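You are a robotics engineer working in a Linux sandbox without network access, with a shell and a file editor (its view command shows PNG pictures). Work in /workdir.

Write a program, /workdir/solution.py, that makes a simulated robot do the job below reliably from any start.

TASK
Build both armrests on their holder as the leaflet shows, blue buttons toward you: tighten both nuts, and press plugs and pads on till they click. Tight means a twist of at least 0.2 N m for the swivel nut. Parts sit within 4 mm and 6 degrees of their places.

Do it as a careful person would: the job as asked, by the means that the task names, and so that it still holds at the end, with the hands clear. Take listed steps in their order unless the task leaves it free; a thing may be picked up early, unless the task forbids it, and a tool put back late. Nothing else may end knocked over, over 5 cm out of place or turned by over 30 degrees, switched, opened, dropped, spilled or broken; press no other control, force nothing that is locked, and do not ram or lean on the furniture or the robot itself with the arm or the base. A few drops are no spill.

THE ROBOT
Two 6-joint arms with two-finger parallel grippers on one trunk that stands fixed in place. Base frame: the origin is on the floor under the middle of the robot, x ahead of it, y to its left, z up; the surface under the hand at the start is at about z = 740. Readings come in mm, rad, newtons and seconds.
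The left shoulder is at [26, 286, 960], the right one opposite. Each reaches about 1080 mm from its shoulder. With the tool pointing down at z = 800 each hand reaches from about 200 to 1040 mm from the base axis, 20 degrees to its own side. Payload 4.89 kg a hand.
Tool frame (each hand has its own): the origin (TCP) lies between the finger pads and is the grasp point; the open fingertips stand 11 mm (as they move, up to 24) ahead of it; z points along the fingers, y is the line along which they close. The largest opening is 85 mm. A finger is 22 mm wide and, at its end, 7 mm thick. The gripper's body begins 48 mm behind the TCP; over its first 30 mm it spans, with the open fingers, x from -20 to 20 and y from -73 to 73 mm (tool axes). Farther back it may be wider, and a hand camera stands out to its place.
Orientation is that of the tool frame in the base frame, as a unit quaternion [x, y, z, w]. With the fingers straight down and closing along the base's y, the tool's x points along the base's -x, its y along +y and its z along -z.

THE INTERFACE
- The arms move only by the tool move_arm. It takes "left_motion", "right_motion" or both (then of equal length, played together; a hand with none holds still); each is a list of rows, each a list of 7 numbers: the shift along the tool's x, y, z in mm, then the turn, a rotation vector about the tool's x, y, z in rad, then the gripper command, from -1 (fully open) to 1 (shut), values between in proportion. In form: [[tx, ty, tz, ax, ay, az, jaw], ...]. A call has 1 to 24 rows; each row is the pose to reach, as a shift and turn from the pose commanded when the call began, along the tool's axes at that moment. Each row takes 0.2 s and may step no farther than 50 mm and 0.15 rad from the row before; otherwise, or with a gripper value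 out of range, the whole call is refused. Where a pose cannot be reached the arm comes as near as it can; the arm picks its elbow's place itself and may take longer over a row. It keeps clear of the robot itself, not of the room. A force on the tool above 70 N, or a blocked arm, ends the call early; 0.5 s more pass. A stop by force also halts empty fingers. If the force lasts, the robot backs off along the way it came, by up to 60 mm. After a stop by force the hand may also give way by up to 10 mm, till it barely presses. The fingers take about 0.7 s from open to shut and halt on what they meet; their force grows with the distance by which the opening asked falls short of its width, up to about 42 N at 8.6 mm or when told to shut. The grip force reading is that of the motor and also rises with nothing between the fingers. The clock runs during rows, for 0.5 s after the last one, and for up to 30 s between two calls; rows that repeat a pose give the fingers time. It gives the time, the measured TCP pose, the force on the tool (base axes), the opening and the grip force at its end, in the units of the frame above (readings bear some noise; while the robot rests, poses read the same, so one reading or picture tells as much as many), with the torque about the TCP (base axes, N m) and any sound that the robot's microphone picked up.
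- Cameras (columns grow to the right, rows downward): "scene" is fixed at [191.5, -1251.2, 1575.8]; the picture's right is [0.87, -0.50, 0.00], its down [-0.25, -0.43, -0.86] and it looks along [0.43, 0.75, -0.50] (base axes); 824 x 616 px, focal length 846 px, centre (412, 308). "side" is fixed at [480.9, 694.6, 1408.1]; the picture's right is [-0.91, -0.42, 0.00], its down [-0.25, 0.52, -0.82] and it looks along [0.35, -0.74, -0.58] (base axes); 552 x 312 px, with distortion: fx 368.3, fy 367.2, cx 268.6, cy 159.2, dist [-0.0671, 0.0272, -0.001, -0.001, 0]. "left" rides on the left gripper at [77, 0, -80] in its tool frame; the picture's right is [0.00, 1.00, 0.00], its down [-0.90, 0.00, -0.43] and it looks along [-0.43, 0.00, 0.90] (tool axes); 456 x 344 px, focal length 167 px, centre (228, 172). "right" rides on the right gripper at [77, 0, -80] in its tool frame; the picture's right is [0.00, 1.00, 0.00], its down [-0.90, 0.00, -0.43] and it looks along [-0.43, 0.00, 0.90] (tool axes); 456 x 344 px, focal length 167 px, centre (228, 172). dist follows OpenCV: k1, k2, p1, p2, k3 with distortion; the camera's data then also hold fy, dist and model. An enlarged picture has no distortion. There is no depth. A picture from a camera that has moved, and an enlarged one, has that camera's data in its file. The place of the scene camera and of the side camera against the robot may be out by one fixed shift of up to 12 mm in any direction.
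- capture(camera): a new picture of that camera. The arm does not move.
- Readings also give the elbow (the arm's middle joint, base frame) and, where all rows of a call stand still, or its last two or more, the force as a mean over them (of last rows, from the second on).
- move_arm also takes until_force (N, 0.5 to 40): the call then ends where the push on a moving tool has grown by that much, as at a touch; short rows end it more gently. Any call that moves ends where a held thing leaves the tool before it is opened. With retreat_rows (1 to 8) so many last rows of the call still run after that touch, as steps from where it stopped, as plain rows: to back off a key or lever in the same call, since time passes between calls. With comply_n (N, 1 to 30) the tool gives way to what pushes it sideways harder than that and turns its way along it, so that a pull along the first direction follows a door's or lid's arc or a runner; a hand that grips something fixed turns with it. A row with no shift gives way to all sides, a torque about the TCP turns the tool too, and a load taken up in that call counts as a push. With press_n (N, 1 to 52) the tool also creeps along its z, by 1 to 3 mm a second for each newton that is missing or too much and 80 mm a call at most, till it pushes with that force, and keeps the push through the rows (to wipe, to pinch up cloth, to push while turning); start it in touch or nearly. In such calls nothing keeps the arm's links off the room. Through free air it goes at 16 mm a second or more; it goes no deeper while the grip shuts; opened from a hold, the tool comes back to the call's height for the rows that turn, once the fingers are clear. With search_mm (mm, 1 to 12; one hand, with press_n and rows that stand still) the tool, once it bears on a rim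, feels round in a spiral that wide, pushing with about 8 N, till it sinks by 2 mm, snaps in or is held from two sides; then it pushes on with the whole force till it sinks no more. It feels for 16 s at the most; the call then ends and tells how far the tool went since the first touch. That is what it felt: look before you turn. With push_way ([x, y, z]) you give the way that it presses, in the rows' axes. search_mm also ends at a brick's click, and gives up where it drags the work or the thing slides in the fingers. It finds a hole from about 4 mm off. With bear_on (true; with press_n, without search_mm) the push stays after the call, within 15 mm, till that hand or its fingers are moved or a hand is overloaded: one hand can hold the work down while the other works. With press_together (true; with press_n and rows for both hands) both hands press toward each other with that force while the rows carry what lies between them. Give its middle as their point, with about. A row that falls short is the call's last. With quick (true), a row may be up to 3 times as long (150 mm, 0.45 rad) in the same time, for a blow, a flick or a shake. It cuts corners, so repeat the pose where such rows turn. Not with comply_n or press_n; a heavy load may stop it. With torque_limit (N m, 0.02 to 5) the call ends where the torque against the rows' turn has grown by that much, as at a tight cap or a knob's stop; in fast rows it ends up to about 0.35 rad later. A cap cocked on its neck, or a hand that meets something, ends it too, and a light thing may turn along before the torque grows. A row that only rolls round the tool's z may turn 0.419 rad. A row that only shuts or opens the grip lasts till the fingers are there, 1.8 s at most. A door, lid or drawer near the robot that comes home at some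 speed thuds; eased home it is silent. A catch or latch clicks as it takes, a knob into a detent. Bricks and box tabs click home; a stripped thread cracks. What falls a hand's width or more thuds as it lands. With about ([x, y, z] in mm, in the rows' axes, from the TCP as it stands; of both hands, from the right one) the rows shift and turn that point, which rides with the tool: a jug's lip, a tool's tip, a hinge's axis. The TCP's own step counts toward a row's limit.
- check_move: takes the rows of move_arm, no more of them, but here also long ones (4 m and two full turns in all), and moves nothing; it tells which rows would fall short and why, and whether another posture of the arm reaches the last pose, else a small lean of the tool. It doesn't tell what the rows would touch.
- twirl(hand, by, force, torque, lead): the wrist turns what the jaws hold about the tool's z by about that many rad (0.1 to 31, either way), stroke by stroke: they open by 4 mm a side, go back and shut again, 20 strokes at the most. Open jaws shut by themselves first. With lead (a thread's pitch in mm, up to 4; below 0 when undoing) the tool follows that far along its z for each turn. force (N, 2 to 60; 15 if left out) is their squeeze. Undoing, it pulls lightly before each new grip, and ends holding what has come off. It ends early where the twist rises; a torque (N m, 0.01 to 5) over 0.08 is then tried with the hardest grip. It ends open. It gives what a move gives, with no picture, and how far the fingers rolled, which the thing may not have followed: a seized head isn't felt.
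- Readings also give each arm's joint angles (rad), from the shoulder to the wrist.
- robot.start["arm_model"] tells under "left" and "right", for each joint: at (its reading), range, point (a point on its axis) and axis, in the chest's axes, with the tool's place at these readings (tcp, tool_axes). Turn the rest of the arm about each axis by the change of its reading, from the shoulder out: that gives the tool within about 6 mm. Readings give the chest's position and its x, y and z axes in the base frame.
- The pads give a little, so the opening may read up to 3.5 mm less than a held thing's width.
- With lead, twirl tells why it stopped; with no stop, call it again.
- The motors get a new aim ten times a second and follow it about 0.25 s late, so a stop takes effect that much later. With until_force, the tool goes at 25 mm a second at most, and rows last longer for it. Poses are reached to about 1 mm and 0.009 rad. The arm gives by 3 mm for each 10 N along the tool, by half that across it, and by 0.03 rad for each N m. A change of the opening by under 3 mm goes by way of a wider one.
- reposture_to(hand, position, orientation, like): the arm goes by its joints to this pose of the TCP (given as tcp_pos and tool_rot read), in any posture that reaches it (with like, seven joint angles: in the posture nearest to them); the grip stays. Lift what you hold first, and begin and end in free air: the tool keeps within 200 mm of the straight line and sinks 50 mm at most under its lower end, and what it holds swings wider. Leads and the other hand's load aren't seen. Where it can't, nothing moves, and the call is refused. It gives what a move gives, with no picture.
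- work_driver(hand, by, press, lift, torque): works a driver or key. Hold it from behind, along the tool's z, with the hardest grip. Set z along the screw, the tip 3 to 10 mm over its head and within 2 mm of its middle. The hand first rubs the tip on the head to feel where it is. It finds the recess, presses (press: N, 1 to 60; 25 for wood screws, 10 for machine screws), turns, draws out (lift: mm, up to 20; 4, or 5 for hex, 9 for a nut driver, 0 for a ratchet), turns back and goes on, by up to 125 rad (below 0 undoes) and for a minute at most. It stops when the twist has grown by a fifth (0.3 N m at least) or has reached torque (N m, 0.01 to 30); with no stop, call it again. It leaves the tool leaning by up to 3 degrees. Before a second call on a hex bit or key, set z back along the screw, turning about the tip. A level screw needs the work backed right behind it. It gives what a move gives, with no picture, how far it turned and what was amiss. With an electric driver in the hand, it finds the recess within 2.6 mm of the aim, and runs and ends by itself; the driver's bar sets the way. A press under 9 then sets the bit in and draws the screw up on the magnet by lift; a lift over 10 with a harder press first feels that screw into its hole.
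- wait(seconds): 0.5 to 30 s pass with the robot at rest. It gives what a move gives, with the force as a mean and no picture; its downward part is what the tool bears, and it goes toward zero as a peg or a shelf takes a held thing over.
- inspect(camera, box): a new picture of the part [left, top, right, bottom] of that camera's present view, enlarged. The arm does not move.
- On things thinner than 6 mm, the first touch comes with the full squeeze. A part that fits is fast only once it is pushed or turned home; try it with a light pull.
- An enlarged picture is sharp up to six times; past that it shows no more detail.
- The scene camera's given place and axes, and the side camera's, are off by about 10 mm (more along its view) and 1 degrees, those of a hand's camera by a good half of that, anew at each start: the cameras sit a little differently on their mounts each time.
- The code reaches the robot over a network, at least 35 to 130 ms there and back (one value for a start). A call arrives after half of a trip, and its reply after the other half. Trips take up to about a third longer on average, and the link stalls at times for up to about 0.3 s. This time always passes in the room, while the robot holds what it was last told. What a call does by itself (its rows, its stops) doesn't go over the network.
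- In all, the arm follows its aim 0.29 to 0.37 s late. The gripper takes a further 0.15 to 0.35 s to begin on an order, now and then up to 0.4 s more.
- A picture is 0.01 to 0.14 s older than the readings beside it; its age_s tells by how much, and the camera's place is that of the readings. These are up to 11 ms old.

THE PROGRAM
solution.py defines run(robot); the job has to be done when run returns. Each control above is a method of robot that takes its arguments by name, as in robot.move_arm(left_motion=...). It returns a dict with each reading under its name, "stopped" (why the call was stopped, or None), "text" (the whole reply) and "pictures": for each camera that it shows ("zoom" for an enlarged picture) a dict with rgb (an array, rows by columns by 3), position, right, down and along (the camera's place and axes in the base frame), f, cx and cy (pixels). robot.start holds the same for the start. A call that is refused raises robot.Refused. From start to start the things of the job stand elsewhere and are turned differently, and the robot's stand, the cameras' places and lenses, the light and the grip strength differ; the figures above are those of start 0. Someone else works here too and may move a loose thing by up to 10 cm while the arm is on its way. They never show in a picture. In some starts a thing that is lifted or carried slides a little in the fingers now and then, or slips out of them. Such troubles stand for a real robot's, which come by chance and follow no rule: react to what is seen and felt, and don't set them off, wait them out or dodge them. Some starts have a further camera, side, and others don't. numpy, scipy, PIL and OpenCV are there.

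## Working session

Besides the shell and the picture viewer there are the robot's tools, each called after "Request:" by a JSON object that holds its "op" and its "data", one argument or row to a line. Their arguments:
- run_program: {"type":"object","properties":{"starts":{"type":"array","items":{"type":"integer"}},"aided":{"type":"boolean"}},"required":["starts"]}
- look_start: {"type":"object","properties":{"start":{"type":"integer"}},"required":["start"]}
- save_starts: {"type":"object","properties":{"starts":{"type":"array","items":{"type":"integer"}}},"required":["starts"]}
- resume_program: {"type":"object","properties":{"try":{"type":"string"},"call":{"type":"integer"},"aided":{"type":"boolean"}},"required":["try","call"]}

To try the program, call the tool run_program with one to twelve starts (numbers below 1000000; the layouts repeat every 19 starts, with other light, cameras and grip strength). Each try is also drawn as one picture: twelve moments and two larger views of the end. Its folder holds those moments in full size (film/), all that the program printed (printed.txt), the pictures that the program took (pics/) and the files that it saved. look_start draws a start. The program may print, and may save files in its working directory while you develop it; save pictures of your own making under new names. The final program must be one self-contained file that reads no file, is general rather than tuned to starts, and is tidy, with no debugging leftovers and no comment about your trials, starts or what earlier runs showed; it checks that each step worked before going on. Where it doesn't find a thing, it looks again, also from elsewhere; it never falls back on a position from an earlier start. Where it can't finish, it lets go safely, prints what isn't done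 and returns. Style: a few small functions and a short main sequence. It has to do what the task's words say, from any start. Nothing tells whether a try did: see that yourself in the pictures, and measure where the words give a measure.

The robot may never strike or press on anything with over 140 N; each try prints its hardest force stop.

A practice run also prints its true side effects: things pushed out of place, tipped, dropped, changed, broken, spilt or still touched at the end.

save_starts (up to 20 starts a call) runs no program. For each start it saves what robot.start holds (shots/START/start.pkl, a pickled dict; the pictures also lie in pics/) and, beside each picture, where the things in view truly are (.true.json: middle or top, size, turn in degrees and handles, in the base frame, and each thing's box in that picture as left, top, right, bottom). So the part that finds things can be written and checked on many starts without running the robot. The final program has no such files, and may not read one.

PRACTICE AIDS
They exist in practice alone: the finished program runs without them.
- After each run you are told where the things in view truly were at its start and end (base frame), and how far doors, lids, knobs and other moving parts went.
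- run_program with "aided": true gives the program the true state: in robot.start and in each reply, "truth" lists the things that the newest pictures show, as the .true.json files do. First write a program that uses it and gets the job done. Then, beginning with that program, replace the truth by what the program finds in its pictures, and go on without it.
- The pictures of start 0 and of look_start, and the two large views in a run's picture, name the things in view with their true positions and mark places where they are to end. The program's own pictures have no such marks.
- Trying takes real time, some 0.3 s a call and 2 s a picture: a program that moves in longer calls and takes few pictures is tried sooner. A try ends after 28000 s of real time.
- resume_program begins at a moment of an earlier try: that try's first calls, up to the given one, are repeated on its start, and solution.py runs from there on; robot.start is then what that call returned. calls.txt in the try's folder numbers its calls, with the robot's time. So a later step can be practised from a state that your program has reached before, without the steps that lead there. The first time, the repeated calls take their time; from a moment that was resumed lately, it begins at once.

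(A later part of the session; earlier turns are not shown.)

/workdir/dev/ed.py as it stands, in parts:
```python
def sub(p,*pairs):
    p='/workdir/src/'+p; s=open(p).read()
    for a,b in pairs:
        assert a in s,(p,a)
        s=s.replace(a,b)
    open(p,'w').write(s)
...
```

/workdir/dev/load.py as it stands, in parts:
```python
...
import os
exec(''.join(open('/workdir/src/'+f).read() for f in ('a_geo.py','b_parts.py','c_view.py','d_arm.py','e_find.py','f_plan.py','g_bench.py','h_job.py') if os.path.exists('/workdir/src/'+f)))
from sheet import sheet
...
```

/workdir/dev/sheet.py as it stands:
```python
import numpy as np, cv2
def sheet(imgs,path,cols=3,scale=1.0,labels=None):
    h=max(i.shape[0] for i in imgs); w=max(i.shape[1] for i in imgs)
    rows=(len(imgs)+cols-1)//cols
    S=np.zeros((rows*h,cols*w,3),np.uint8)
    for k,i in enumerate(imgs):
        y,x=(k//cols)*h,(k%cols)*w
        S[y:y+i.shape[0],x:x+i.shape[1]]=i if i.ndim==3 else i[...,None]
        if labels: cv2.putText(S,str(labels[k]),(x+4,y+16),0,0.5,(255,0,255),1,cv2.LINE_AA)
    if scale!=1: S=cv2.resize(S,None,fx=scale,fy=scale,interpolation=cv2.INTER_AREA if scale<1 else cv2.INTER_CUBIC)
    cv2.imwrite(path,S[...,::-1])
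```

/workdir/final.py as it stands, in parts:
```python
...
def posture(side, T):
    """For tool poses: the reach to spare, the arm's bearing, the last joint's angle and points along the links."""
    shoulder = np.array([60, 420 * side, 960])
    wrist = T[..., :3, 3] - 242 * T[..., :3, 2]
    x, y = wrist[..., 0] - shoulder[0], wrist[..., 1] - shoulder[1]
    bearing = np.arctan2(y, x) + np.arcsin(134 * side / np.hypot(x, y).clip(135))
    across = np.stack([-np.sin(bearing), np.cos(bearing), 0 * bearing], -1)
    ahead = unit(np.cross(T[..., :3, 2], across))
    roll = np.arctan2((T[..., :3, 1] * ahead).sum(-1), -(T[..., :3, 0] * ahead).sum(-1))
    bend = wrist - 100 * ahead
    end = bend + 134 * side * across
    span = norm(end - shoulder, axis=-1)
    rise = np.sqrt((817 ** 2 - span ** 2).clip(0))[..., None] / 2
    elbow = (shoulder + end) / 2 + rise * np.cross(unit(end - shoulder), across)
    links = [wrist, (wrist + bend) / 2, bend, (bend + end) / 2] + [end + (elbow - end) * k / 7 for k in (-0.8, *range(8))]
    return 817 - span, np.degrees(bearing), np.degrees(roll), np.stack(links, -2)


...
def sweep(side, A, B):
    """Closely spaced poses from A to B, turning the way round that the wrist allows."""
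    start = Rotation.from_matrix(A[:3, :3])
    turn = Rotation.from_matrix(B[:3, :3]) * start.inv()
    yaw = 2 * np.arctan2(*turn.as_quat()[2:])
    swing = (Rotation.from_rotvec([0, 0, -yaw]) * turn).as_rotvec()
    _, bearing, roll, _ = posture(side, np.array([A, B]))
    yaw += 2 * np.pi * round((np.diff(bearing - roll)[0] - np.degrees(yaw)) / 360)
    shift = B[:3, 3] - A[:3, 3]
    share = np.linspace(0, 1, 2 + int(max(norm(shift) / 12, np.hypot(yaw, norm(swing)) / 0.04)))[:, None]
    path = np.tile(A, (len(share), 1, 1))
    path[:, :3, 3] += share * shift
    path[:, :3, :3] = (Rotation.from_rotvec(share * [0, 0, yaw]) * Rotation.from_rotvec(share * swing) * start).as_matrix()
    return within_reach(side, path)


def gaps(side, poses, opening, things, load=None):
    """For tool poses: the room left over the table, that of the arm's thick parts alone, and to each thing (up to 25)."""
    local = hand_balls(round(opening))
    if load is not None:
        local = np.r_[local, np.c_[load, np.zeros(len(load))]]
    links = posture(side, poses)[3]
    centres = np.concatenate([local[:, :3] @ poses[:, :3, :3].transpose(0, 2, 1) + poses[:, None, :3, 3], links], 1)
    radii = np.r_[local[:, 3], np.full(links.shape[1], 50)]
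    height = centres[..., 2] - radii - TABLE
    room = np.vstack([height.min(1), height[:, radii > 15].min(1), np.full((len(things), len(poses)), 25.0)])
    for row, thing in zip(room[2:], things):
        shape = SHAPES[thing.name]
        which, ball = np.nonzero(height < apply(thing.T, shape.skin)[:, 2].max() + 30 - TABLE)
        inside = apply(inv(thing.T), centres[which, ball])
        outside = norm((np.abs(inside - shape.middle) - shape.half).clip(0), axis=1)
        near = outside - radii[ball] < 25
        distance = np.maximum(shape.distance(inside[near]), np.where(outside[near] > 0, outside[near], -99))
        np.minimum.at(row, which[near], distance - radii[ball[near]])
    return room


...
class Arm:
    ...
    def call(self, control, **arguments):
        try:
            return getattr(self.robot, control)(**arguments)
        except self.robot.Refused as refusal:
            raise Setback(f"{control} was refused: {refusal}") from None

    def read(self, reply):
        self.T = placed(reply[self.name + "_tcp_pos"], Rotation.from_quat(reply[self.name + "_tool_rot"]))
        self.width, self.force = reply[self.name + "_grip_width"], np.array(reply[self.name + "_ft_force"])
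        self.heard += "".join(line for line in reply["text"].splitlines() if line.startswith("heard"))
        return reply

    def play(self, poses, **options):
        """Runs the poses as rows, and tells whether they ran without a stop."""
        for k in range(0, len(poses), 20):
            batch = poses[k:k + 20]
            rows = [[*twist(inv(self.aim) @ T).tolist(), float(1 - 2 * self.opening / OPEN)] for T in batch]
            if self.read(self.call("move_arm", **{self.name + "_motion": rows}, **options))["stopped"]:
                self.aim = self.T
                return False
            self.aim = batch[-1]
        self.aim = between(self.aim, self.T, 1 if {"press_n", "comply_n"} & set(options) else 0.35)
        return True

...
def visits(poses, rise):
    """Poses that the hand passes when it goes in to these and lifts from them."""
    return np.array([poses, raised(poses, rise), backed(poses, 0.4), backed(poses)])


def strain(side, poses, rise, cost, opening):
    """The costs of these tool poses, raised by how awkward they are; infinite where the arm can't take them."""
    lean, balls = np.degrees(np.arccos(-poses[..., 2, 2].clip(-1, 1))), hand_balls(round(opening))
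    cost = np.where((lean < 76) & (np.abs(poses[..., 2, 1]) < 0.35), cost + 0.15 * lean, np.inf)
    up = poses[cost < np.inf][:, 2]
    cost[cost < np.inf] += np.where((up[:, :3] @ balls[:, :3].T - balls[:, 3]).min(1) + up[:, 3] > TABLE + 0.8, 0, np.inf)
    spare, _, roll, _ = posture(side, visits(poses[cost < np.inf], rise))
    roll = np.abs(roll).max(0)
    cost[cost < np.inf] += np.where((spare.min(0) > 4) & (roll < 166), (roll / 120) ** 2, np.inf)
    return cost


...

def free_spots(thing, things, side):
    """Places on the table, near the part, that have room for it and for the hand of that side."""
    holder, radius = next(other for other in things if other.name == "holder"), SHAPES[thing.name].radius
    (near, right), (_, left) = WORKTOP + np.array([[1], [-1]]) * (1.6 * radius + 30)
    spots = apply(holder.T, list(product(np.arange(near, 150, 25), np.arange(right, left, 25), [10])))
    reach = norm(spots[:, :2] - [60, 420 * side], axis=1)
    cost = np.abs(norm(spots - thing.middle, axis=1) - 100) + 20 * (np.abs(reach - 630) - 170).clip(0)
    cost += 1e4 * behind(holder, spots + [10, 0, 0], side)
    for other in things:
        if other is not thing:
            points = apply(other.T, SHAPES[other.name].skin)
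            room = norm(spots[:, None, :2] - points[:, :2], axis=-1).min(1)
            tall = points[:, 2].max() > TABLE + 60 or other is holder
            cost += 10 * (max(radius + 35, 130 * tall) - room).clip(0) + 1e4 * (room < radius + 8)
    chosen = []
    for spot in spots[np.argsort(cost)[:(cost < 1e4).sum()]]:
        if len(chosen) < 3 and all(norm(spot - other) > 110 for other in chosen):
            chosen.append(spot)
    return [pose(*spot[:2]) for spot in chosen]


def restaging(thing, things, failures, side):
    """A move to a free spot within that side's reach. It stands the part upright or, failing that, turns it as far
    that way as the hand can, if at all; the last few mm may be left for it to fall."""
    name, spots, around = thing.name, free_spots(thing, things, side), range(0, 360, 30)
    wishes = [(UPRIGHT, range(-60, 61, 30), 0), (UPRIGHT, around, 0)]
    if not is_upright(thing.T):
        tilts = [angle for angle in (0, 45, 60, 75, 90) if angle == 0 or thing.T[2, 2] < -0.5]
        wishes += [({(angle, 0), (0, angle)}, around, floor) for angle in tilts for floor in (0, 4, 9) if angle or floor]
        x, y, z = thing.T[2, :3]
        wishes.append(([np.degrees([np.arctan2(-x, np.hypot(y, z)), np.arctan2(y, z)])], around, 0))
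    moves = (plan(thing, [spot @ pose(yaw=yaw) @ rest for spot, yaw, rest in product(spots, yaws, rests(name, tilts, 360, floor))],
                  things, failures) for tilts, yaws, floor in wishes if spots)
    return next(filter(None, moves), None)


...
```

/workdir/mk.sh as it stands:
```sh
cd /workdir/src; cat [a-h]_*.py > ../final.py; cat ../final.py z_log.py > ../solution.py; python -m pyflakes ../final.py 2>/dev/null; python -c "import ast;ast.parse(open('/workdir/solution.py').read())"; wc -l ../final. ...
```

```bash
cd /workdir; export OMP_NUM_THREADS=1 OPENBLAS_NUM_THREADS=1; (N=3 python dev/plan4.py plate nut pad collar plug sleeve column latch > /tmp/p4_old.txt 2>&1 &) ; sleep 8; cat > /tmp/e.py <<'E'
exec(open('dev/ed.py').read())
sub('d_arm.py',
('''    """For tool poses: the reach to spare, the arm's bearing, the last joint's angle and points along the links."""''',
'''    """For tool poses: the reach to spare, the arm's bearing, the last joint's angle, points along the links, and the
    angle that is left till the hand folds against the forearm."""'''),
('''    return 817 - span, np.degrees(bearing), np.degrees(roll), np.stack(links, -2)
''','''    fold = np.degrees(np.arcsin(side * (T[..., :3, 2] * across).sum(-1).clip(-1, 1)))
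    return 817 - span, np.degrees(bearing), np.degrees(roll), np.stack(links, -2), np.minimum(52 - fold, 73 + fold)
'''),
("_, bearing, roll, _ = posture","_, bearing, roll, *_ = posture"),
('''    """For tool poses: the room left over the table, that of the arm's thick parts alone, and to each thing (up to 25)."""''',
'''    """For tool poses, the room that is left: over the table, for the arm's thick parts, and to each thing (up to 25)."""'''),
("    links = posture(side, poses)[3]\n","    *_, links, unfolded = posture(side, poses)\n"),
("    room = np.vstack([height.min(1), height[:, radii > 15].min(1), np.full((len(things), len(poses)), 25.0)])\n",
"""    thick = np.minimum(height[:, radii > 15].min(1), 3 * unfolded)
    room = np.vstack([height.min(1), thick, np.full((len(things), len(poses)), 25.0)])
"""),
('''            if self.read(self.call("move_arm", **{self.name + "_motion": rows}, **options))["stopped"]:
''','''            reply = self.read(self.call("move_arm", **{self.name + "_motion": rows}, **options))
            if reply["stopped"] or ("would meet" in reply["text"] and norm((self.T - batch[-1]) * [80, 80, 80, 1]) > 8):
'''))
sub('f_plan.py',
("spare, _, roll, _ = posture(side, visits(","spare, _, roll, _, unfolded = posture(side, visits("),
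("np.where((spare.min(0) > 4) & (roll < 166),","np.where((spare.min(0) > 4) & (unfolded.min(0) > 1) & (roll < 166),"),
('''def free_spots(thing, things, side):
    """Places on the table, near the part, that have room for it and for the hand of that side."""''',
'''def free_spots(thing, things, side, distance):
    """Places on the table, about that far from the part, that have room for it and for the hand of that side."""'''),
("norm(spots - thing.middle, axis=1) - 100)","norm(spots - thing.middle, axis=1) - distance)"),
('''    name, spots, around = thing.name, free_spots(thing, things, side), range(0, 360, 30)
''','''    tries = sum(count for label, count in failures.items() if thing.name in label)
    name, spots, around = thing.name, free_spots(thing, things, side, 100 + 50 * (tries % 3)), range(0, 360, 30)
'''))
E
python /tmp/e.py; bash mk.sh; cp final.py solution.py; N=3 timeout 560 python dev/plan4.py plate nut pad collar plug sleeve column latch > /tmp/p4_new.txt 2>&1; paste -d'\n' /tmp/p4_old.txt /tmp/p4_new.txt | cut -c1-170
```

```text
1510 ../final.py
plate (0, 180)  | t60 | =t180 t45 | t90 6s
plate (0, 180)  | t60 | =t180 t60 | t90 8s
plate (0, 157)  | L5 72,171 sh t90 sh t0 | sh sh t75 | sh sh t75 14s
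plate (0, 157)  | L5 72,171 sh t90 sh t0 | sh sh t75 | sh sh t75 15s
plate (0, 90)  | sh t0 | sh t0 | t0 24s
plate (0, 90)  | sh t0 | sh t0 | t0 19s
plate (0, 0)  |  |  |  0s
plate (0, 0)  |  |  |  0s
nut (0, 50)  | t0 | t0 | =t50 t0 18s
nut (0, 50)  | t0 | t0 | =t50 t0 19s
nut (0, 90)  | t0 | t0 | t0 3s
nut (0, 90)  | t0 | t0 | t0 3s
nut (0, 180)  | t75 t0 | t90 t0 | t75 t0 =t0 10s
nut (0, 180)  | t75 t0 | t90 t0 | t75 t0 =t0 10s
nut (0, 0)  |  |  |  1s
nut (0, 0)  |  |  |  1s
pad (0, 180)  | t45 | t45 | t75 6s
pad (0, 180)  | t45 | t60 | t75 8s
pad (0, 90)  | L11 -58,180 sh sh sh sh sh sh NONE | L15 -147,164 sh sh sh sh sh sh sh LOOP | L14 58,183 sh sh sh sh sh sh sh LOOP 13s
pad (0, 90)  | L11 -58,180 sh sh sh sh sh sh NONE | L15 -147,164 sh sh sh sh sh sh sh LOOP | L14 58,183 sh sh sh sh sh sh sh LOOP 16s
pad (0, 0)  |  |  | =t0 8s
pad (0, 0)  |  |  | =t0 8s
collar (0, 90)  | t0 | t0 | t0 1s
collar (0, 90)  | t0 | t0 | t0 1s
collar (90, 0)  | t0 | t0 | t0 1s
collar (90, 0)  | t0 | t0 | t0 1s
collar (0, 0)  |  |  |  0s
collar (0, 0)  |  |  |  0s
plug (0, 90)  | t0 | t0 | t0 1s
plug (0, 90)  | t0 | t0 | t0 2s
plug (90, 0)  | t0 | t0 | t0 1s
plug (90, 0)  | t0 | t0 | t0 1s
plug (0, 65)  | t0 | t0 | t0 1s
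plug (0, 65)  | t0 | t0 | t0 1s
plug (61, 0)  | t0 | =t61 t0 | t0 1s
plug (61, 0)  | t0 | =t61 t0 | t0 1s
plug (0, 180)  | t75 t0 | t75 t0 | t75 t0 3s
plug (0, 180)  | t75 t0 | t75 t0 | t75 t0 2s
plug (0, 0)  |  |  |  1s
plug (0, 0)  |  |  |  1s
sleeve (0, 92.6)  | t0 | t0 | t0 2s
sleeve (0, 92.6)  | t0 | t0 | t0 2s
sleeve (0, -92.6)  | =t93 t0 | t0 | t0 1s
sleeve (0, -92.6)  | =t93 t0 | t0 | t0 1s
sleeve (101.6, 0)  | t0 | t0 | =t102 t0 2s
sleeve (101.6, 0)  | t0 | t0 | =t102 t0 1s
sleeve (-101.6, 0)  | t0 =t0 | t0 | t0 2s
sleeve (-101.6, 0)  | t0 =t0 | t0 | t0 2s
sleeve (0, 0)  |  |  |  0s
sleeve (0, 0)  |  |  |  0s
column (93, 0)  | =t93 t0 | t0 | =t93 t0 3s
column (93, 0)  | =t93 t0 | t0 | =t93 t0 4s
column (-93, 0)  | t0 | t0 | t0 1s
column (-93, 0)  | t0 | t0 | t0 1s
column (0, -95)  | pad=t0 t0 | t0 | t0 4s
column (0, -95)  | pad=t0 t0 | t0 | t0 4s
column (0, 121)  | t0 | t0 | t45 1s
column (0, 121)  | t0 | t0 | t45 2s
column (0, 0)  |  |  |  0s
column (0, 0)  |  |  |  0s
latch (0, 90)  | =t90 t0 | t0 | =t90 t0 11s
latch (0, 90)  | =t90 t0 | t0 | =t90 t0 11s
latch (0, 0)  | pad=t0 |  | =t0 19s
latch (0, 0)  | pad=t0 |  | =t0 20s
```

```bash
cd /workdir; export OMP_NUM_THREADS=1 OPENBLAS_NUM_THREADS=1; cat > /tmp/e.py <<'E'
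exec(open('dev/ed.py').read())
sub('d_arm.py',("np.minimum(52 - fold, 73 + fold)","np.minimum(53 - fold, 74 + fold)"),("3 * unfolded)","10 * unfolded)"))
sub('f_plan.py',("(unfolded.min(0) > 1)","(unfolded.min(0) > 2.5)"))
E
python /tmp/e.py; bash mk.sh; cp final.py solution.py; cp /tmp/pa.txt /tmp/pa0.txt; cp /tmp/pb.txt /tmp/pb0.txt
(timeout 500 python dev/plan2.py 0 1 2 3 4 5 6 7 8 > /tmp/pa.txt 2>&1 & timeout 500 python dev/plan2.py 9 10 11 12 13 14 15 16 17 18 > /tmp/pb.txt 2>&1; wait); diff <(cat /tmp/pa0.txt /tmp/pb0.txt | sed 's/ [0-9]*s$//') <(cat /tmp/pa.txt /tmp/pb.txt | sed 's/ [0-9]*s$//'); cp -r src /tmp/src030; cmp final.py solution.py; tail -5 solution.py
```

```text
1510 ../final.py
    except TROUBLES as setback:
        print(f"Stopped: {setback}. Not done:", ", ".join(f"{bench.arms[side].name} {name}" for name, side in steps))
    for arm in bench.arms.values():
        with suppress(Setback):
            park(bench, arm)
```

Request:
{"op": "run_program", "data": {
  "starts": [400,401,402,403,404,405,406,407,408,409]
}}

```text
start 400: the program ran to its end; ended at 1558 s after 576 calls; force stops 0; side effects: none; picture: runs/030_start400/film.png
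truly, at the start (base frame, mm): armrest column middle [1027.0, 386.0, 796.0], turned -153.0 degrees; guide collar middle [562.0, 174.0, 748.0], turned 72.0 degrees; armrest sleeve middle [852.0, 440.0, 821.0], turned -114.0 degrees; swivel latch middle [712.0, -3.0, 753.0], turned -62.0 degrees; swivel disc middle [657.0, 398.0, 744.0], turned -33.0 degrees; swivel plate middle [793.0, 285.0, 749.0], turned -97.0 degrees; brass spacer middle [596.0, 319.0, 744.0], turned -69.0 degrees; armrest column middle [939.0, -45.0, 796.0], turned -73.0 degrees; guide collar middle [616.0, -328.0, 748.0], turned 17.0 degrees; armrest sleeve middle [957.0, -419.0, 821.0], turned 53.0 degrees; swivel latch middle [830.0, -497.0, 753.0], turned 135.0 degrees; swivel disc middle [838.0, -394.0, 744.0], turned 65.0 degrees; swivel plate middle [942.0, -290.0, 749.0], turned -68.0 degrees; brass spacer middle [675.0, -222.0, 744.0], turned 114.0 degrees; glide plug middle [632.0, -17.0, 750.0], turned 109.0 degrees; swivel nut middle [920.0, 342.0, 747.0], turned 22.0 degrees
truly, at the end (base frame, mm): armrest column middle [801.0, 58.0, 808.0], turned 88.0 degrees; guide collar middle [802.0, 84.0, 770.0], turned 86.0 degrees; armrest sleeve middle [803.0, 84.0, 859.0], turned -89.0 degrees; swivel latch middle [766.0, 85.0, 903.0], turned -89.0 degrees; swivel disc middle [803.0, 84.0, 906.0], turned -59.0 degrees; swivel plate middle [802.0, 85.0, 919.0], turned -91.0 degrees; brass spacer middle [802.0, 85.0, 924.0], turned -67.0 degrees; armrest column middle [799.0, -79.0, 808.0], turned -92.0 degrees; guide collar middle [799.0, -105.0, 770.0], turned 87.0 degrees; armrest sleeve middle [799.0, -106.0, 859.0], turned -92.0 degrees; swivel disc middle [799.0, -105.0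, 906.0], turned 75.0 degrees; swivel plate middle [798.0, -106.0, 919.0], turned -91.0 degrees; brass spacer middle [798.0, -106.0, 924.0], turned 111.0 degrees; glide plug middle [802.0, 84.0, 866.0], turned 89.0 degrees; swivel nut middle [803.0, 85.0, 935.0], turned -13.0 degrees; armrest pad middle [802.0, 85.0, 935.0], turned -91.0 degrees

start 401: the program ran to its end; ended at 1526 s after 573 calls; force stops 0; side effects: none; picture: runs/030_start401/film.png
truly, at the start (base frame, mm): armrest column middle [545.0, 158.0, 796.0], turned -8.0 degrees; guide collar middle [663.0, 1.0, 748.0], turned 114.0 degrees; armrest sleeve middle [975.0, 289.0, 821.0], turned -12.0 degrees; swivel latch middle [746.0, 275.0, 753.0], turned 81.0 degrees; swivel disc middle [896.0, 188.0, 744.0], turned -142.0 degrees; swivel plate middle [1027.0, 101.0, 749.0], turned -98.0 degrees; brass spacer middle [864.0, 276.0, 744.0], turned -71.0 degrees; armrest column middle [1008.0, -479.0, 796.0], turned -104.0 degrees; guide collar middle [644.0, -231.0, 748.0], turned -96.0 degrees; armrest sleeve middle [647.0, -628.0, 821.0], turned 21.0 degrees; swivel latch middle [567.0, -402.0, 753.0], turned -27.0 degrees; swivel disc middle [604.0, -491.0, 744.0], turned -51.0 degrees; swivel plate middle [846.0, -444.0, 749.0], turned -85.0 degrees; brass spacer middle [646.0, -387.0, 744.0], turned -138.0 degrees; glide plug middle [789.0, 109.0, 750.0], turned 47.0 degrees; swivel nut middle [517.0, 247.0, 747.0], turned -133.0 degrees
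truly, at the end (base frame, mm): armrest column middle [751.0, -92.0, 808.0], turned 88.0 degrees; guide collar middle [752.0, -65.0, 770.0], turned 87.0 degrees; armrest sleeve middle [752.0, -66.0, 859.0], turned -90.0 degrees; swivel latch middle [715.0, -66.0, 903.0], turned 90.0 degrees; swivel disc middle [752.0, -66.0, 906.0], turned -163.0 degrees; swivel plate middle [752.0, -66.0, 919.0], turned -90.0 degrees; brass spacer middle [752.0, -66.0, 924.0], turned -93.0 degrees; armrest column middle [749.0, -229.0, 808.0], turned -92.0 degrees; guide collar middle [749.0, -255.0, 770.0], turned -93.0 degrees; armrest sleeve middle [749.0, -256.0, 859.0], turned -92.0 degrees; swivel disc middle [749.0, -256.0, 906.0], turned -14.0 degrees; swivel plate middle [749.0, -256.0, 919.0], turned -90.0 degrees; glide plug middle [752.0, -66.0, 866.0], turned 88.0 degrees; swivel nut middle [752.0, -66.0, 935.0], turned -178.0 degrees; armrest pad middle [752.0, -66.0, 935.0], turned 90.0 degrees; glide plug middle [748.0, -256.0, 866.0], turned 87.0 degrees

start 402: the program ran to its end; ended at 1642 s after 581 calls; force stops 0; side effects: none; picture: runs/030_start402/film.png
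truly, at the start (base frame, mm): armrest column middle [1063.0, 382.0, 796.0], turned -153.0 degrees; guide collar middle [712.0, 34.0, 748.0], turned -43.0 degrees; armrest sleeve middle [901.0, 380.0, 821.0], turned 138.0 degrees; swivel latch middle [791.0, 129.0, 753.0], turned -69.0 degrees; swivel disc middle [584.0, 311.0, 744.0], turned -99.0 degrees; swivel plate middle [953.0, 259.0, 749.0], turned -90.0 degrees; brass spacer middle [576.0, 181.0, 744.0], turned 71.0 degrees; armrest column middle [777.0, -197.0, 796.0], turned -17.0 degrees; guide collar middle [608.0, -398.0, 748.0], turned -141.0 degrees; armrest sleeve middle [1069.0, -417.0, 821.0], turned 81.0 degrees; swivel latch middle [761.0, -351.0, 753.0], turned -63.0 degrees; swivel disc middle [826.0, -417.0, 744.0], turned 114.0 degrees; swivel plate middle [922.0, -289.0, 749.0], turned -93.0 degrees; brass spacer middle [576.0, -223.0, 744.0], turned -91.0 degrees; glide plug middle [805.0, 415.0, 750.0], turned -3.0 degrees; swivel nut middle [914.0, 512.0, 747.0], turned 97.0 degrees
truly, at the end (base frame, mm): armrest column middle [851.0, 58.0, 808.0], turned 88.0 degrees; guide collar middle [852.0, 84.0, 770.0], turned -93.0 degrees; armrest sleeve middle [851.0, 84.0, 859.0], turned -90.0 degrees; swivel latch middle [814.0, 84.0, 903.0], turned -90.0 degrees; swivel disc middle [851.0, 84.0, 906.0], turned -120.0 degrees; swivel plate middle [851.0, 83.0, 919.0], turned -90.0 degrees; brass spacer middle [851.0, 84.0, 924.0], turned 66.0 degrees; armrest column middle [849.0, -78.0, 808.0], turned -92.0 degrees; guide collar middle [848.0, -105.0, 770.0], turned -92.0 degrees; armrest sleeve middle [849.0, -105.0, 859.0], turned -91.0 degrees; swivel disc middle [848.0, -104.0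, 906.0], turned 122.0 degrees; swivel plate middle [849.0, -105.0, 919.0], turned -90.0 degrees; glide plug middle [852.0, 84.0, 866.0], turned -92.0 degrees; armrest pad middle [851.0, 83.0, 935.0], turned -90.0 degrees; glide plug middle [849.0, -105.0, 866.0], turned 88.0 degrees; swivel nut middle [849.0, -105.0, 935.0], turned 106.0 degrees
Looking again: the latch is not in the fingers.

start 403: the program ran to its end; ended at 1598 s after 590 calls; force stops 0; side effects: none; picture: runs/030_start403/film.png
truly, at the start (base frame, mm): armrest column middle [949.0, 285.0, 796.0], turned -97.0 degrees; guide collar middle [490.0, 144.0, 748.0], turned -59.0 degrees; armrest sleeve middle [823.0, 474.0, 821.0], turned -56.0 degrees; swivel latch middle [673.0, -47.0, 753.0], turned 73.0 degrees; swivel disc middle [589.0, 202.0, 744.0], turned 79.0 degrees; swivel plate middle [704.0, 354.0, 749.0], turned -160.0 degrees; brass spacer middle [909.0, 405.0, 744.0], turned -89.0 degrees; armrest column middle [775.0, -556.0, 796.0], turned 147.0 degrees; guide collar middle [597.0, -49.0, 748.0], turned 71.0 degrees; armrest sleeve middle [690.0, -415.0, 821.0], turned 52.0 degrees; swivel latch middle [479.0, -254.0, 753.0], turned 116.0 degrees; swivel disc middle [1027.0, -314.0, 744.0], turned 130.0 degrees; swivel plate middle [756.0, -286.0, 749.0], turned -88.0 degrees; brass spacer middle [616.0, 60.0, 744.0], turned 37.0 degrees; glide plug middle [886.0, 79.0, 750.0], turned -97.0 degrees; swivel nut middle [586.0, 139.0, 747.0], turned -32.0 degrees
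truly, at the end (base frame, mm): armrest column middle [751.0, 59.0, 808.0], turned 88.0 degrees; guide collar middle [752.0, 85.0, 770.0], turned -92.0 degrees; armrest sleeve middle [753.0, 85.0, 859.0], turned -90.0 degrees; swivel latch middle [716.0, 85.0, 903.0], turned 90.0 degrees; swivel disc middle [753.0, 85.0, 906.0], turned 58.0 degrees; swivel plate middle [753.0, 85.0, 919.0], turned 90.0 degrees; brass spacer middle [753.0, 85.0, 924.0], turned -97.0 degrees; armrest column middle [749.0, -79.0, 808.0], turned -92.0 degrees; guide collar middle [748.0, -105.0, 770.0], turned 87.0 degrees; armrest sleeve middle [748.0, -105.0, 859.0], turned -89.0 degrees; swivel latch middle [712.0, -105.0, 903.0], turned 91.0 degrees; swivel disc middle [749.0, -105.0, 906.0], turned 133.0 degrees; swivel plate middle [749.0, -105.0, 919.0], turned -91.0 degrees; brass spacer middle [748.0, -105.0, 924.0], turned -16.0 degrees; glide plug middle [752.0, 85.0, 866.0], turned -91.0 degrees; swivel nut middle [753.0, 85.0, 935.0], turned -66.0 degrees
Looking again: the pad is not in the fingers.
Looking again: the plug is not in the fingers.

start 404: the program ran to its end; ended at 2155 s after 815 calls; force stops 0; side effects: none; picture: runs/030_start404/film.png
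truly, at the start (base frame, mm): armrest column middle [901.0, 106.0, 796.0], turned -5.0 degrees; guide collar middle [601.0, 253.0, 748.0], turned 145.0 degrees; armrest sleeve middle [855.0, 371.0, 821.0], turned 28.0 degrees; swivel latch middle [949.0, 33.0, 753.0], turned -83.0 degrees; swivel disc middle [776.0, 178.0, 744.0], turned 16.0 degrees; swivel plate middle [939.0, 198.0, 749.0], turned -94.0 degrees; brass spacer middle [891.0, 9.0, 744.0], turned 6.0 degrees; armrest column middle [691.0, -592.0, 796.0], turned 73.0 degrees; guide collar middle [582.0, -242.0, 748.0], turned 149.0 degrees; armrest sleeve middle [900.0, -532.0, 821.0], turned -98.0 degrees; swivel latch middle [937.0, -8.0, 753.0], turned -152.0 degrees; swivel disc middle [688.0, -308.0, 744.0], turned -139.0 degrees; swivel plate middle [833.0, -372.0, 749.0], turned -43.0 degrees; brass spacer middle [1018.0, -309.0, 744.0], turned -171.0 degrees; glide plug middle [762.0, 310.0, 750.0], turned -117.0 degrees; swivel nut middle [718.0, -6.0, 747.0], turned -33.0 degrees
truly, at the end (base frame, mm): armrest column middle [801.0, 8.0, 808.0], turned 88.0 degrees; guide collar middle [801.0, 34.0, 770.0], turned 87.0 degrees; armrest sleeve middle [802.0, 34.0, 859.0], turned -90.0 degrees; swivel latch middle [766.0, 34.0, 903.0], turned -91.0 degrees; swivel disc middle [802.0, 33.0, 906.0], turned -4.0 degrees; swivel plate middle [803.0, 33.0, 919.0], turned -90.0 degrees; brass spacer middle [803.0, 34.0, 924.0], turned 7.0 degrees; armrest column middle [799.0, -129.0, 808.0], turned -92.0 degrees; guide collar middle [798.0, -155.0, 770.0], turned 87.0 degrees; armrest sleeve middle [799.0, -155.0, 859.0], turned -90.0 degrees; swivel latch middle [762.0, -155.0, 903.0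], turned 180.0 degrees; swivel disc middle [799.0, -155.0, 906.0], turned -130.0 degrees; swivel plate middle [799.0, -155.0, 919.0], turned -90.0 degrees; glide plug middle [802.0, 34.0, 866.0], turned -92.0 degrees; swivel nut middle [802.0, 34.0, 935.0], turned -32.0 degrees; armrest pad middle [803.0, 33.0, 935.0], turned 89.0 degrees
Looking again: the column is not in the fingers.
Looking again: the column is not in the fingers.
Looking again: the column is not in the fingers.
Looking again: the collar is not in the fingers.
Looking again: the plug is not in the fingers.
Looking again: the spacer is not in the fingers.

start 405: the program ran to its end; ended at 1562 s after 569 calls; force stops 0; side effects: none; picture: runs/030_start405/film.png
truly, at the start (base frame, mm): armrest column middle [997.0, 347.0, 796.0], turned 172.0 degrees; guide collar middle [596.0, 217.0, 748.0], turned -134.0 degrees; armrest sleeve middle [877.0, 481.0, 821.0], turned 70.0 degrees; swivel latch middle [747.0, -148.0, 753.0], turned 171.0 degrees; swivel disc middle [574.0, 336.0, 744.0], turned -2.0 degrees; swivel plate middle [811.0, 304.0, 749.0], turned -106.0 degrees; brass spacer middle [891.0, -77.0, 744.0], turned -102.0 degrees; armrest column middle [767.0, -509.0, 796.0], turned 172.0 degrees; guide collar middle [1019.0, -416.0, 748.0], turned -158.0 degrees; armrest sleeve middle [614.0, -316.0, 821.0], turned -101.0 degrees; swivel latch middle [795.0, -452.0, 753.0], turned -156.0 degrees; swivel disc middle [1013.0, -224.0, 744.0], turned -123.0 degrees; swivel plate middle [827.0, -316.0, 749.0], turned -71.0 degrees; brass spacer middle [553.0, -6.0, 744.0], turned -172.0 degrees; glide plug middle [534.0, 72.0, 750.0], turned -28.0 degrees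; swivel nut middle [732.0, 477.0, 747.0], turned -57.0 degrees
truly, at the end (base frame, mm): armrest column middle [751.0, 58.0, 808.0], turned 88.0 degrees; guide collar middle [752.0, 84.0, 770.0], turned -93.0 degrees; armrest sleeve middle [752.0, 84.0, 859.0], turned -90.0 degrees; swivel latch middle [715.0, 84.0, 903.0], turned -91.0 degrees; swivel disc middle [751.0, 84.0, 906.0], turned -24.0 degrees; swivel plate middle [751.0, 84.0, 919.0], turned -91.0 degrees; armrest column middle [749.0, -79.0, 808.0], turned -92.0 degrees; guide collar middle [749.0, -105.0, 770.0], turned -93.0 degrees; armrest sleeve middle [749.0, -105.0, 859.0], turned -90.0 degrees; swivel latch middle [712.0, -105.0, 903.0], turned -180.0 degrees; swivel disc middle [749.0, -106.0, 906.0], turned -146.0 degrees; swivel plate middle [749.0, -105.0, 919.0], turned -91.0 degrees; brass spacer middle [752.0, 84.0, 924.0], turned -149.0 degrees; glide plug middle [752.0, 84.0, 866.0], turned -92.0 degrees; swivel nut middle [752.0, 84.0, 935.0], turned -86.0 degrees; armrest pad middle [749.0, -105.0, 935.0], turned -91.0 degrees

start 406: the program ran to its end; ended at 1603 s after 560 calls; force stops 0; side effects: none; picture: runs/030_start406/film.png
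truly, at the start (base frame, mm): armrest column middle [970.0, 482.0, 796.0], turned -121.0 degrees; guide collar middle [642.0, -57.0, 748.0], turned 93.0 degrees; armrest sleeve middle [657.0, 443.0, 821.0], turned -50.0 degrees; swivel latch middle [848.0, 490.0, 753.0], turned -29.0 degrees; swivel disc middle [722.0, 281.0, 744.0], turned -31.0 degrees; swivel plate middle [852.0, 333.0, 749.0], turned -30.0 degrees; brass spacer middle [1022.0, 297.0, 744.0], turned 162.0 degrees; armrest column middle [932.0, -301.0, 796.0], turned 176.0 degrees; guide collar middle [754.0, -467.0, 748.0], turned 11.0 degrees; armrest sleeve middle [900.0, -427.0, 821.0], turned 95.0 degrees; swivel latch middle [600.0, 22.0, 753.0], turned -169.0 degrees; swivel disc middle [554.0, -297.0, 744.0], turned -116.0 degrees; swivel plate middle [728.0, -242.0, 749.0], turned -7.0 degrees; brass spacer middle [808.0, -216.0, 744.0], turned 69.0 degrees; glide plug middle [528.0, 246.0, 750.0], turned -126.0 degrees; swivel nut middle [879.0, 123.0, 747.0], turned 23.0 degrees
truly, at the end (base frame, mm): armrest column middle [751.0, 108.0, 808.0], turned 88.0 degrees; guide collar middle [752.0, 135.0, 770.0], turned 88.0 degrees; armrest sleeve middle [752.0, 134.0, 859.0], turned -89.0 degrees; swivel latch middle [715.0, 134.0, 903.0], turned 1.0 degrees; swivel disc middle [752.0, 134.0, 906.0], turned -52.0 degrees; swivel plate middle [752.0, 134.0, 919.0], turned -90.0 degrees; brass spacer middle [753.0, 134.0, 924.0], turned -116.0 degrees; armrest column middle [749.0, -28.0, 808.0], turned -92.0 degrees; guide collar middle [748.0, -54.0, 770.0], turned 87.0 degrees; armrest sleeve middle [749.0, -55.0, 859.0], turned -91.0 degrees; swivel latch middle [712.0, -55.0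, 903.0], turned 179.0 degrees; swivel disc middle [749.0, -56.0, 906.0], turned -107.0 degrees; swivel plate middle [749.0, -56.0, 919.0], turned -90.0 degrees; glide plug middle [752.0, 134.0, 866.0], turned -91.0 degrees; swivel nut middle [752.0, 134.0, 935.0], turned -9.0 degrees; armrest pad middle [752.0, 134.0, 935.0], turned -91.0 degrees
Looking again: the collar is not in the fingers.

start 407: the program ran to its end; ended at 1656 s after 606 calls; force stops 0; side effects: none; picture: runs/030_start407/film.png
truly, at the start (base frame, mm): armrest column middle [918.0, 297.0, 796.0], turned 12.0 degrees; guide collar middle [541.0, 78.0, 748.0], turned 51.0 degrees; armrest sleeve middle [760.0, 482.0, 821.0], turned 25.0 degrees; swivel latch middle [610.0, 298.0, 753.0], turned 103.0 degrees; swivel disc middle [900.0, -74.0, 744.0], turned -44.0 degrees; swivel plate middle [753.0, 277.0, 749.0], turned -11.0 degrees; brass spacer middle [649.0, -169.0, 744.0], turned 26.0 degrees; armrest column middle [789.0, -518.0, 796.0], turned 56.0 degrees; guide collar middle [542.0, -281.0, 748.0], turned 39.0 degrees; armrest sleeve middle [1011.0, -373.0, 821.0], turned 95.0 degrees; swivel latch middle [620.0, -33.0, 753.0], turned -101.0 degrees; swivel disc middle [661.0, -504.0, 744.0], turned 62.0 degrees; swivel plate middle [804.0, -364.0, 749.0], turned -115.0 degrees; brass spacer middle [829.0, -48.0, 744.0], turned -156.0 degrees; glide plug middle [614.0, 55.0, 750.0], turned 143.0 degrees; swivel nut middle [587.0, 153.0, 747.0], turned 175.0 degrees
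truly, at the end (base frame, mm): armrest column middle [751.0, 9.0, 808.0], turned 88.0 degrees; guide collar middle [752.0, 35.0, 770.0], turned 86.0 degrees; armrest sleeve middle [752.0, 35.0, 859.0], turned -89.0 degrees; swivel latch middle [715.0, 35.0, 903.0], turned 91.0 degrees; swivel disc middle [752.0, 35.0, 906.0], turned -33.0 degrees; swivel plate middle [752.0, 35.0, 919.0], turned -90.0 degrees; brass spacer middle [749.0, -156.0, 924.0], turned 22.0 degrees; armrest column middle [749.0, -129.0, 808.0], turned -92.0 degrees; guide collar middle [748.0, -155.0, 770.0], turned 87.0 degrees; armrest sleeve middle [748.0, -156.0, 859.0], turned -91.0 degrees; swivel latch middle [712.0, -156.0, 903.0], turned -91.0 degrees; swivel disc middle [749.0, -156.0, 906.0], turned 86.0 degrees; swivel plate middle [748.0, -156.0, 919.0], turned -90.0 degrees; brass spacer middle [752.0, 35.0, 924.0], turned -158.0 degrees; glide plug middle [752.0, 35.0, 866.0], turned 89.0 degrees; swivel nut middle [752.0, 35.0, 935.0], turned 106.0 degrees

start 408: the program ran to its end; ended at 1636 s after 560 calls; force stops 0; side effects: none; picture: runs/030_start408/film.png
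truly, at the start (base frame, mm): armrest column middle [993.0, 281.0, 796.0], turned -96.0 degrees; guide collar middle [633.0, 160.0, 748.0], turned 0.0 degrees; armrest sleeve middle [841.0, 438.0, 821.0], turned 134.0 degrees; swivel latch middle [778.0, 143.0, 753.0], turned 101.0 degrees; swivel disc middle [604.0, 275.0, 744.0], turned 44.0 degrees; swivel plate middle [911.0, 170.0, 749.0], turned -103.0 degrees; brass spacer middle [596.0, -147.0, 744.0], turned 169.0 degrees; armrest column middle [718.0, -613.0, 796.0], turned -120.0 degrees; guide collar middle [911.0, -576.0, 748.0], turned -34.0 degrees; armrest sleeve middle [1015.0, -484.0, 821.0], turned 64.0 degrees; swivel latch middle [563.0, -309.0, 753.0], turned 4.0 degrees; swivel disc middle [810.0, -633.0, 744.0], turned 66.0 degrees; swivel plate middle [859.0, -428.0, 749.0], turned 63.0 degrees; brass spacer middle [825.0, -106.0, 744.0], turned -96.0 degrees; glide plug middle [604.0, -66.0, 750.0], turned -59.0 degrees; swivel nut middle [879.0, -15.0, 747.0], turned 170.0 degrees
truly, at the end (base frame, mm): armrest column middle [751.0, -42.0, 808.0], turned 88.0 degrees; guide collar middle [751.0, -15.0, 770.0], turned -93.0 degrees; armrest sleeve middle [752.0, -15.0, 859.0], turned -90.0 degrees; swivel latch middle [715.0, -15.0, 903.0], turned 89.0 degrees; swivel disc middle [752.0, -15.0, 906.0], turned 24.0 degrees; swivel plate middle [752.0, -15.0, 919.0], turned -91.0 degrees; brass spacer middle [749.0, -205.0, 924.0], turned -172.0 degrees; armrest column middle [749.0, -178.0, 808.0], turned -92.0 degrees; guide collar middle [748.0, -205.0, 770.0], turned -93.0 degrees; armrest sleeve middle [748.0, -205.0, 859.0], turned -90.0 degrees; swivel latch middle [712.0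, -205.0, 903.0], turned -1.0 degrees; swivel disc middle [749.0, -205.0, 906.0], turned 89.0 degrees; swivel plate middle [749.0, -205.0, 919.0], turned 90.0 degrees; brass spacer middle [753.0, -15.0, 924.0], turned -76.0 degrees; glide plug middle [752.0, -15.0, 866.0], turned -92.0 degrees; swivel nut middle [752.0, -15.0, 935.0], turned -173.0 degrees

start 409: the program ran to its end; ended at 1548 s after 575 calls; force stops 0; side effects: none; picture: runs/030_start409/film.png
truly, at the start (base frame, mm): armrest column middle [899.0, 117.0, 796.0], turned -84.0 degrees; guide collar middle [795.0, 474.0, 748.0], turned -71.0 degrees; armrest sleeve middle [892.0, 486.0, 821.0], turned 17.0 degrees; swivel latch middle [574.0, 238.0, 753.0], turned 38.0 degrees; swivel disc middle [663.0, 304.0, 744.0], turned -178.0 degrees; swivel plate middle [890.0, 312.0, 749.0], turned -93.0 degrees; brass spacer middle [693.0, 448.0, 744.0], turned 130.0 degrees; armrest column middle [536.0, -102.0, 796.0], turned -49.0 degrees; guide collar middle [908.0, -1.0, 748.0], turned 170.0 degrees; armrest sleeve middle [918.0, -362.0, 821.0], turned 110.0 degrees; swivel latch middle [813.0, 103.0, 753.0], turned -35.0 degrees; swivel disc middle [499.0, -250.0, 744.0], turned 16.0 degrees; swivel plate middle [811.0, -243.0, 749.0], turned -109.0 degrees; brass spacer middle [530.0, 131.0, 744.0], turned 48.0 degrees; glide plug middle [1028.0, 307.0, 750.0], turned 24.0 degrees; swivel nut middle [576.0, 316.0, 747.0], turned 180.0 degrees
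truly, at the end (base frame, mm): armrest column middle [751.0, 108.0, 808.0], turned 88.0 degrees; guide collar middle [752.0, 135.0, 770.0], turned -93.0 degrees; armrest sleeve middle [752.0, 134.0, 859.0], turned -90.0 degrees; swivel latch middle [715.0, 134.0, 903.0], turned -1.0 degrees; swivel disc middle [752.0, 134.0, 906.0], turned 159.0 degrees; swivel plate middle [752.0, 134.0, 919.0], turned -90.0 degrees; brass spacer middle [752.0, 134.0, 924.0], turned 121.0 degrees; armrest column middle [749.0, -28.0, 808.0], turned -92.0 degrees; guide collar middle [748.0, -55.0, 770.0], turned 87.0 degrees; armrest sleeve middle [749.0, -55.0, 859.0], turned -90.0 degrees; swivel latch middle [712.0, -55.0, 903.0], turned 0.0 degrees; swivel disc middle [748.0, -55.0, 906.0], turned 25.0 degrees; swivel plate middle [749.0, -54.0, 919.0], turned -90.0 degrees; brass spacer middle [749.0, -55.0, 924.0], turned 28.0 degrees; glide plug middle [752.0, 134.0, 866.0], turned 89.0 degrees; swivel nut middle [752.0, 134.0, 935.0], turned 150.0 degrees
```

```bash
cd /workdir; export OMP_NUM_THREADS=1 OPENBLAS_NUM_THREADS=1; cat dev/ends.py; python dev/ends.py 030; cat dev/p.py; cat runs/030_start400/printed.txt | head; ls runs/030_start400/pics | tail -6
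```

```text
import sys,glob,cv2,numpy as np
ims=[]
for d in sorted(glob.glob(f'/workdir/runs/{sys.argv[1]}_*')):
    f=sorted(glob.glob(d+'/film/*')); im=cv2.imread(d+'/film.png')[400:600,960:1280]
    big=[x for x in f if 'end' not in x]
    im=cv2.imread(big[-1]); im=cv2.resize(im,(456,342),interpolation=cv2.INTER_AREA)
    cv2.putText(im,d.split('start')[1],(5,20),0,0.7,(255,0,255),2); ims.append(im)
while len(ims)%3: ims.append(0*ims[0])
cv2.imwrite('/workdir/pics/a.png',np.vstack([np.hstack(ims[k:k+3]) for k in range(0,len(ims),3)]))
# usage: p.py RUN a:b ... (call numbers) [-cN]
import sys,glob,json,cv2,numpy as np
sys.path.insert(0,'/workdir/dev')
from sheet import sheet
def index(run):
    calls=[l.split() for l in open(f'/workdir/runs/{run}/calls.txt')]
    ins=[(int(c[0]),float(c[1])) for c in calls if c[3]=='inspect']
    fs=sorted(glob.glob(f'/workdir/runs/{run}/pics/*_zoom.png'),key=lambda f:int(f.split('/')[-1].split('_')[0]))
    assert len(ins)==len(fs),(len(ins),len(fs))
    return {c:(t,f) for (c,t),f in zip(ins,fs)}
def picture(f):
    p=json.load(open(f[:-3]+'json')); p['rgb']=cv2.imread(f)[...,::-1].copy(); return p
if __name__=='__main__':
    I=index(sys.argv[1]); ims=[];lab=[]
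    for a in sys.argv[2:]:
        if a.startswith('-'): continue
        lo,hi=(map(int,a.split(':')) if ':' in a else (int(a),int(a)))
        for c in I:
            if lo<=c<=hi: ims.append(picture(I[c][1])['rgb']); lab.append(f'{c} {I[c][0]:.0f}')
    cols=next((int(a[2:]) for a in sys.argv if a.startswith('-c')),3)
    sheet(ims,'/workdir/pics/a.png',cols,1,lab)
620_zoom.json
620_zoom.png
630_zoom.json
630_zoom.png
632_zoom.json
632_zoom.png
```

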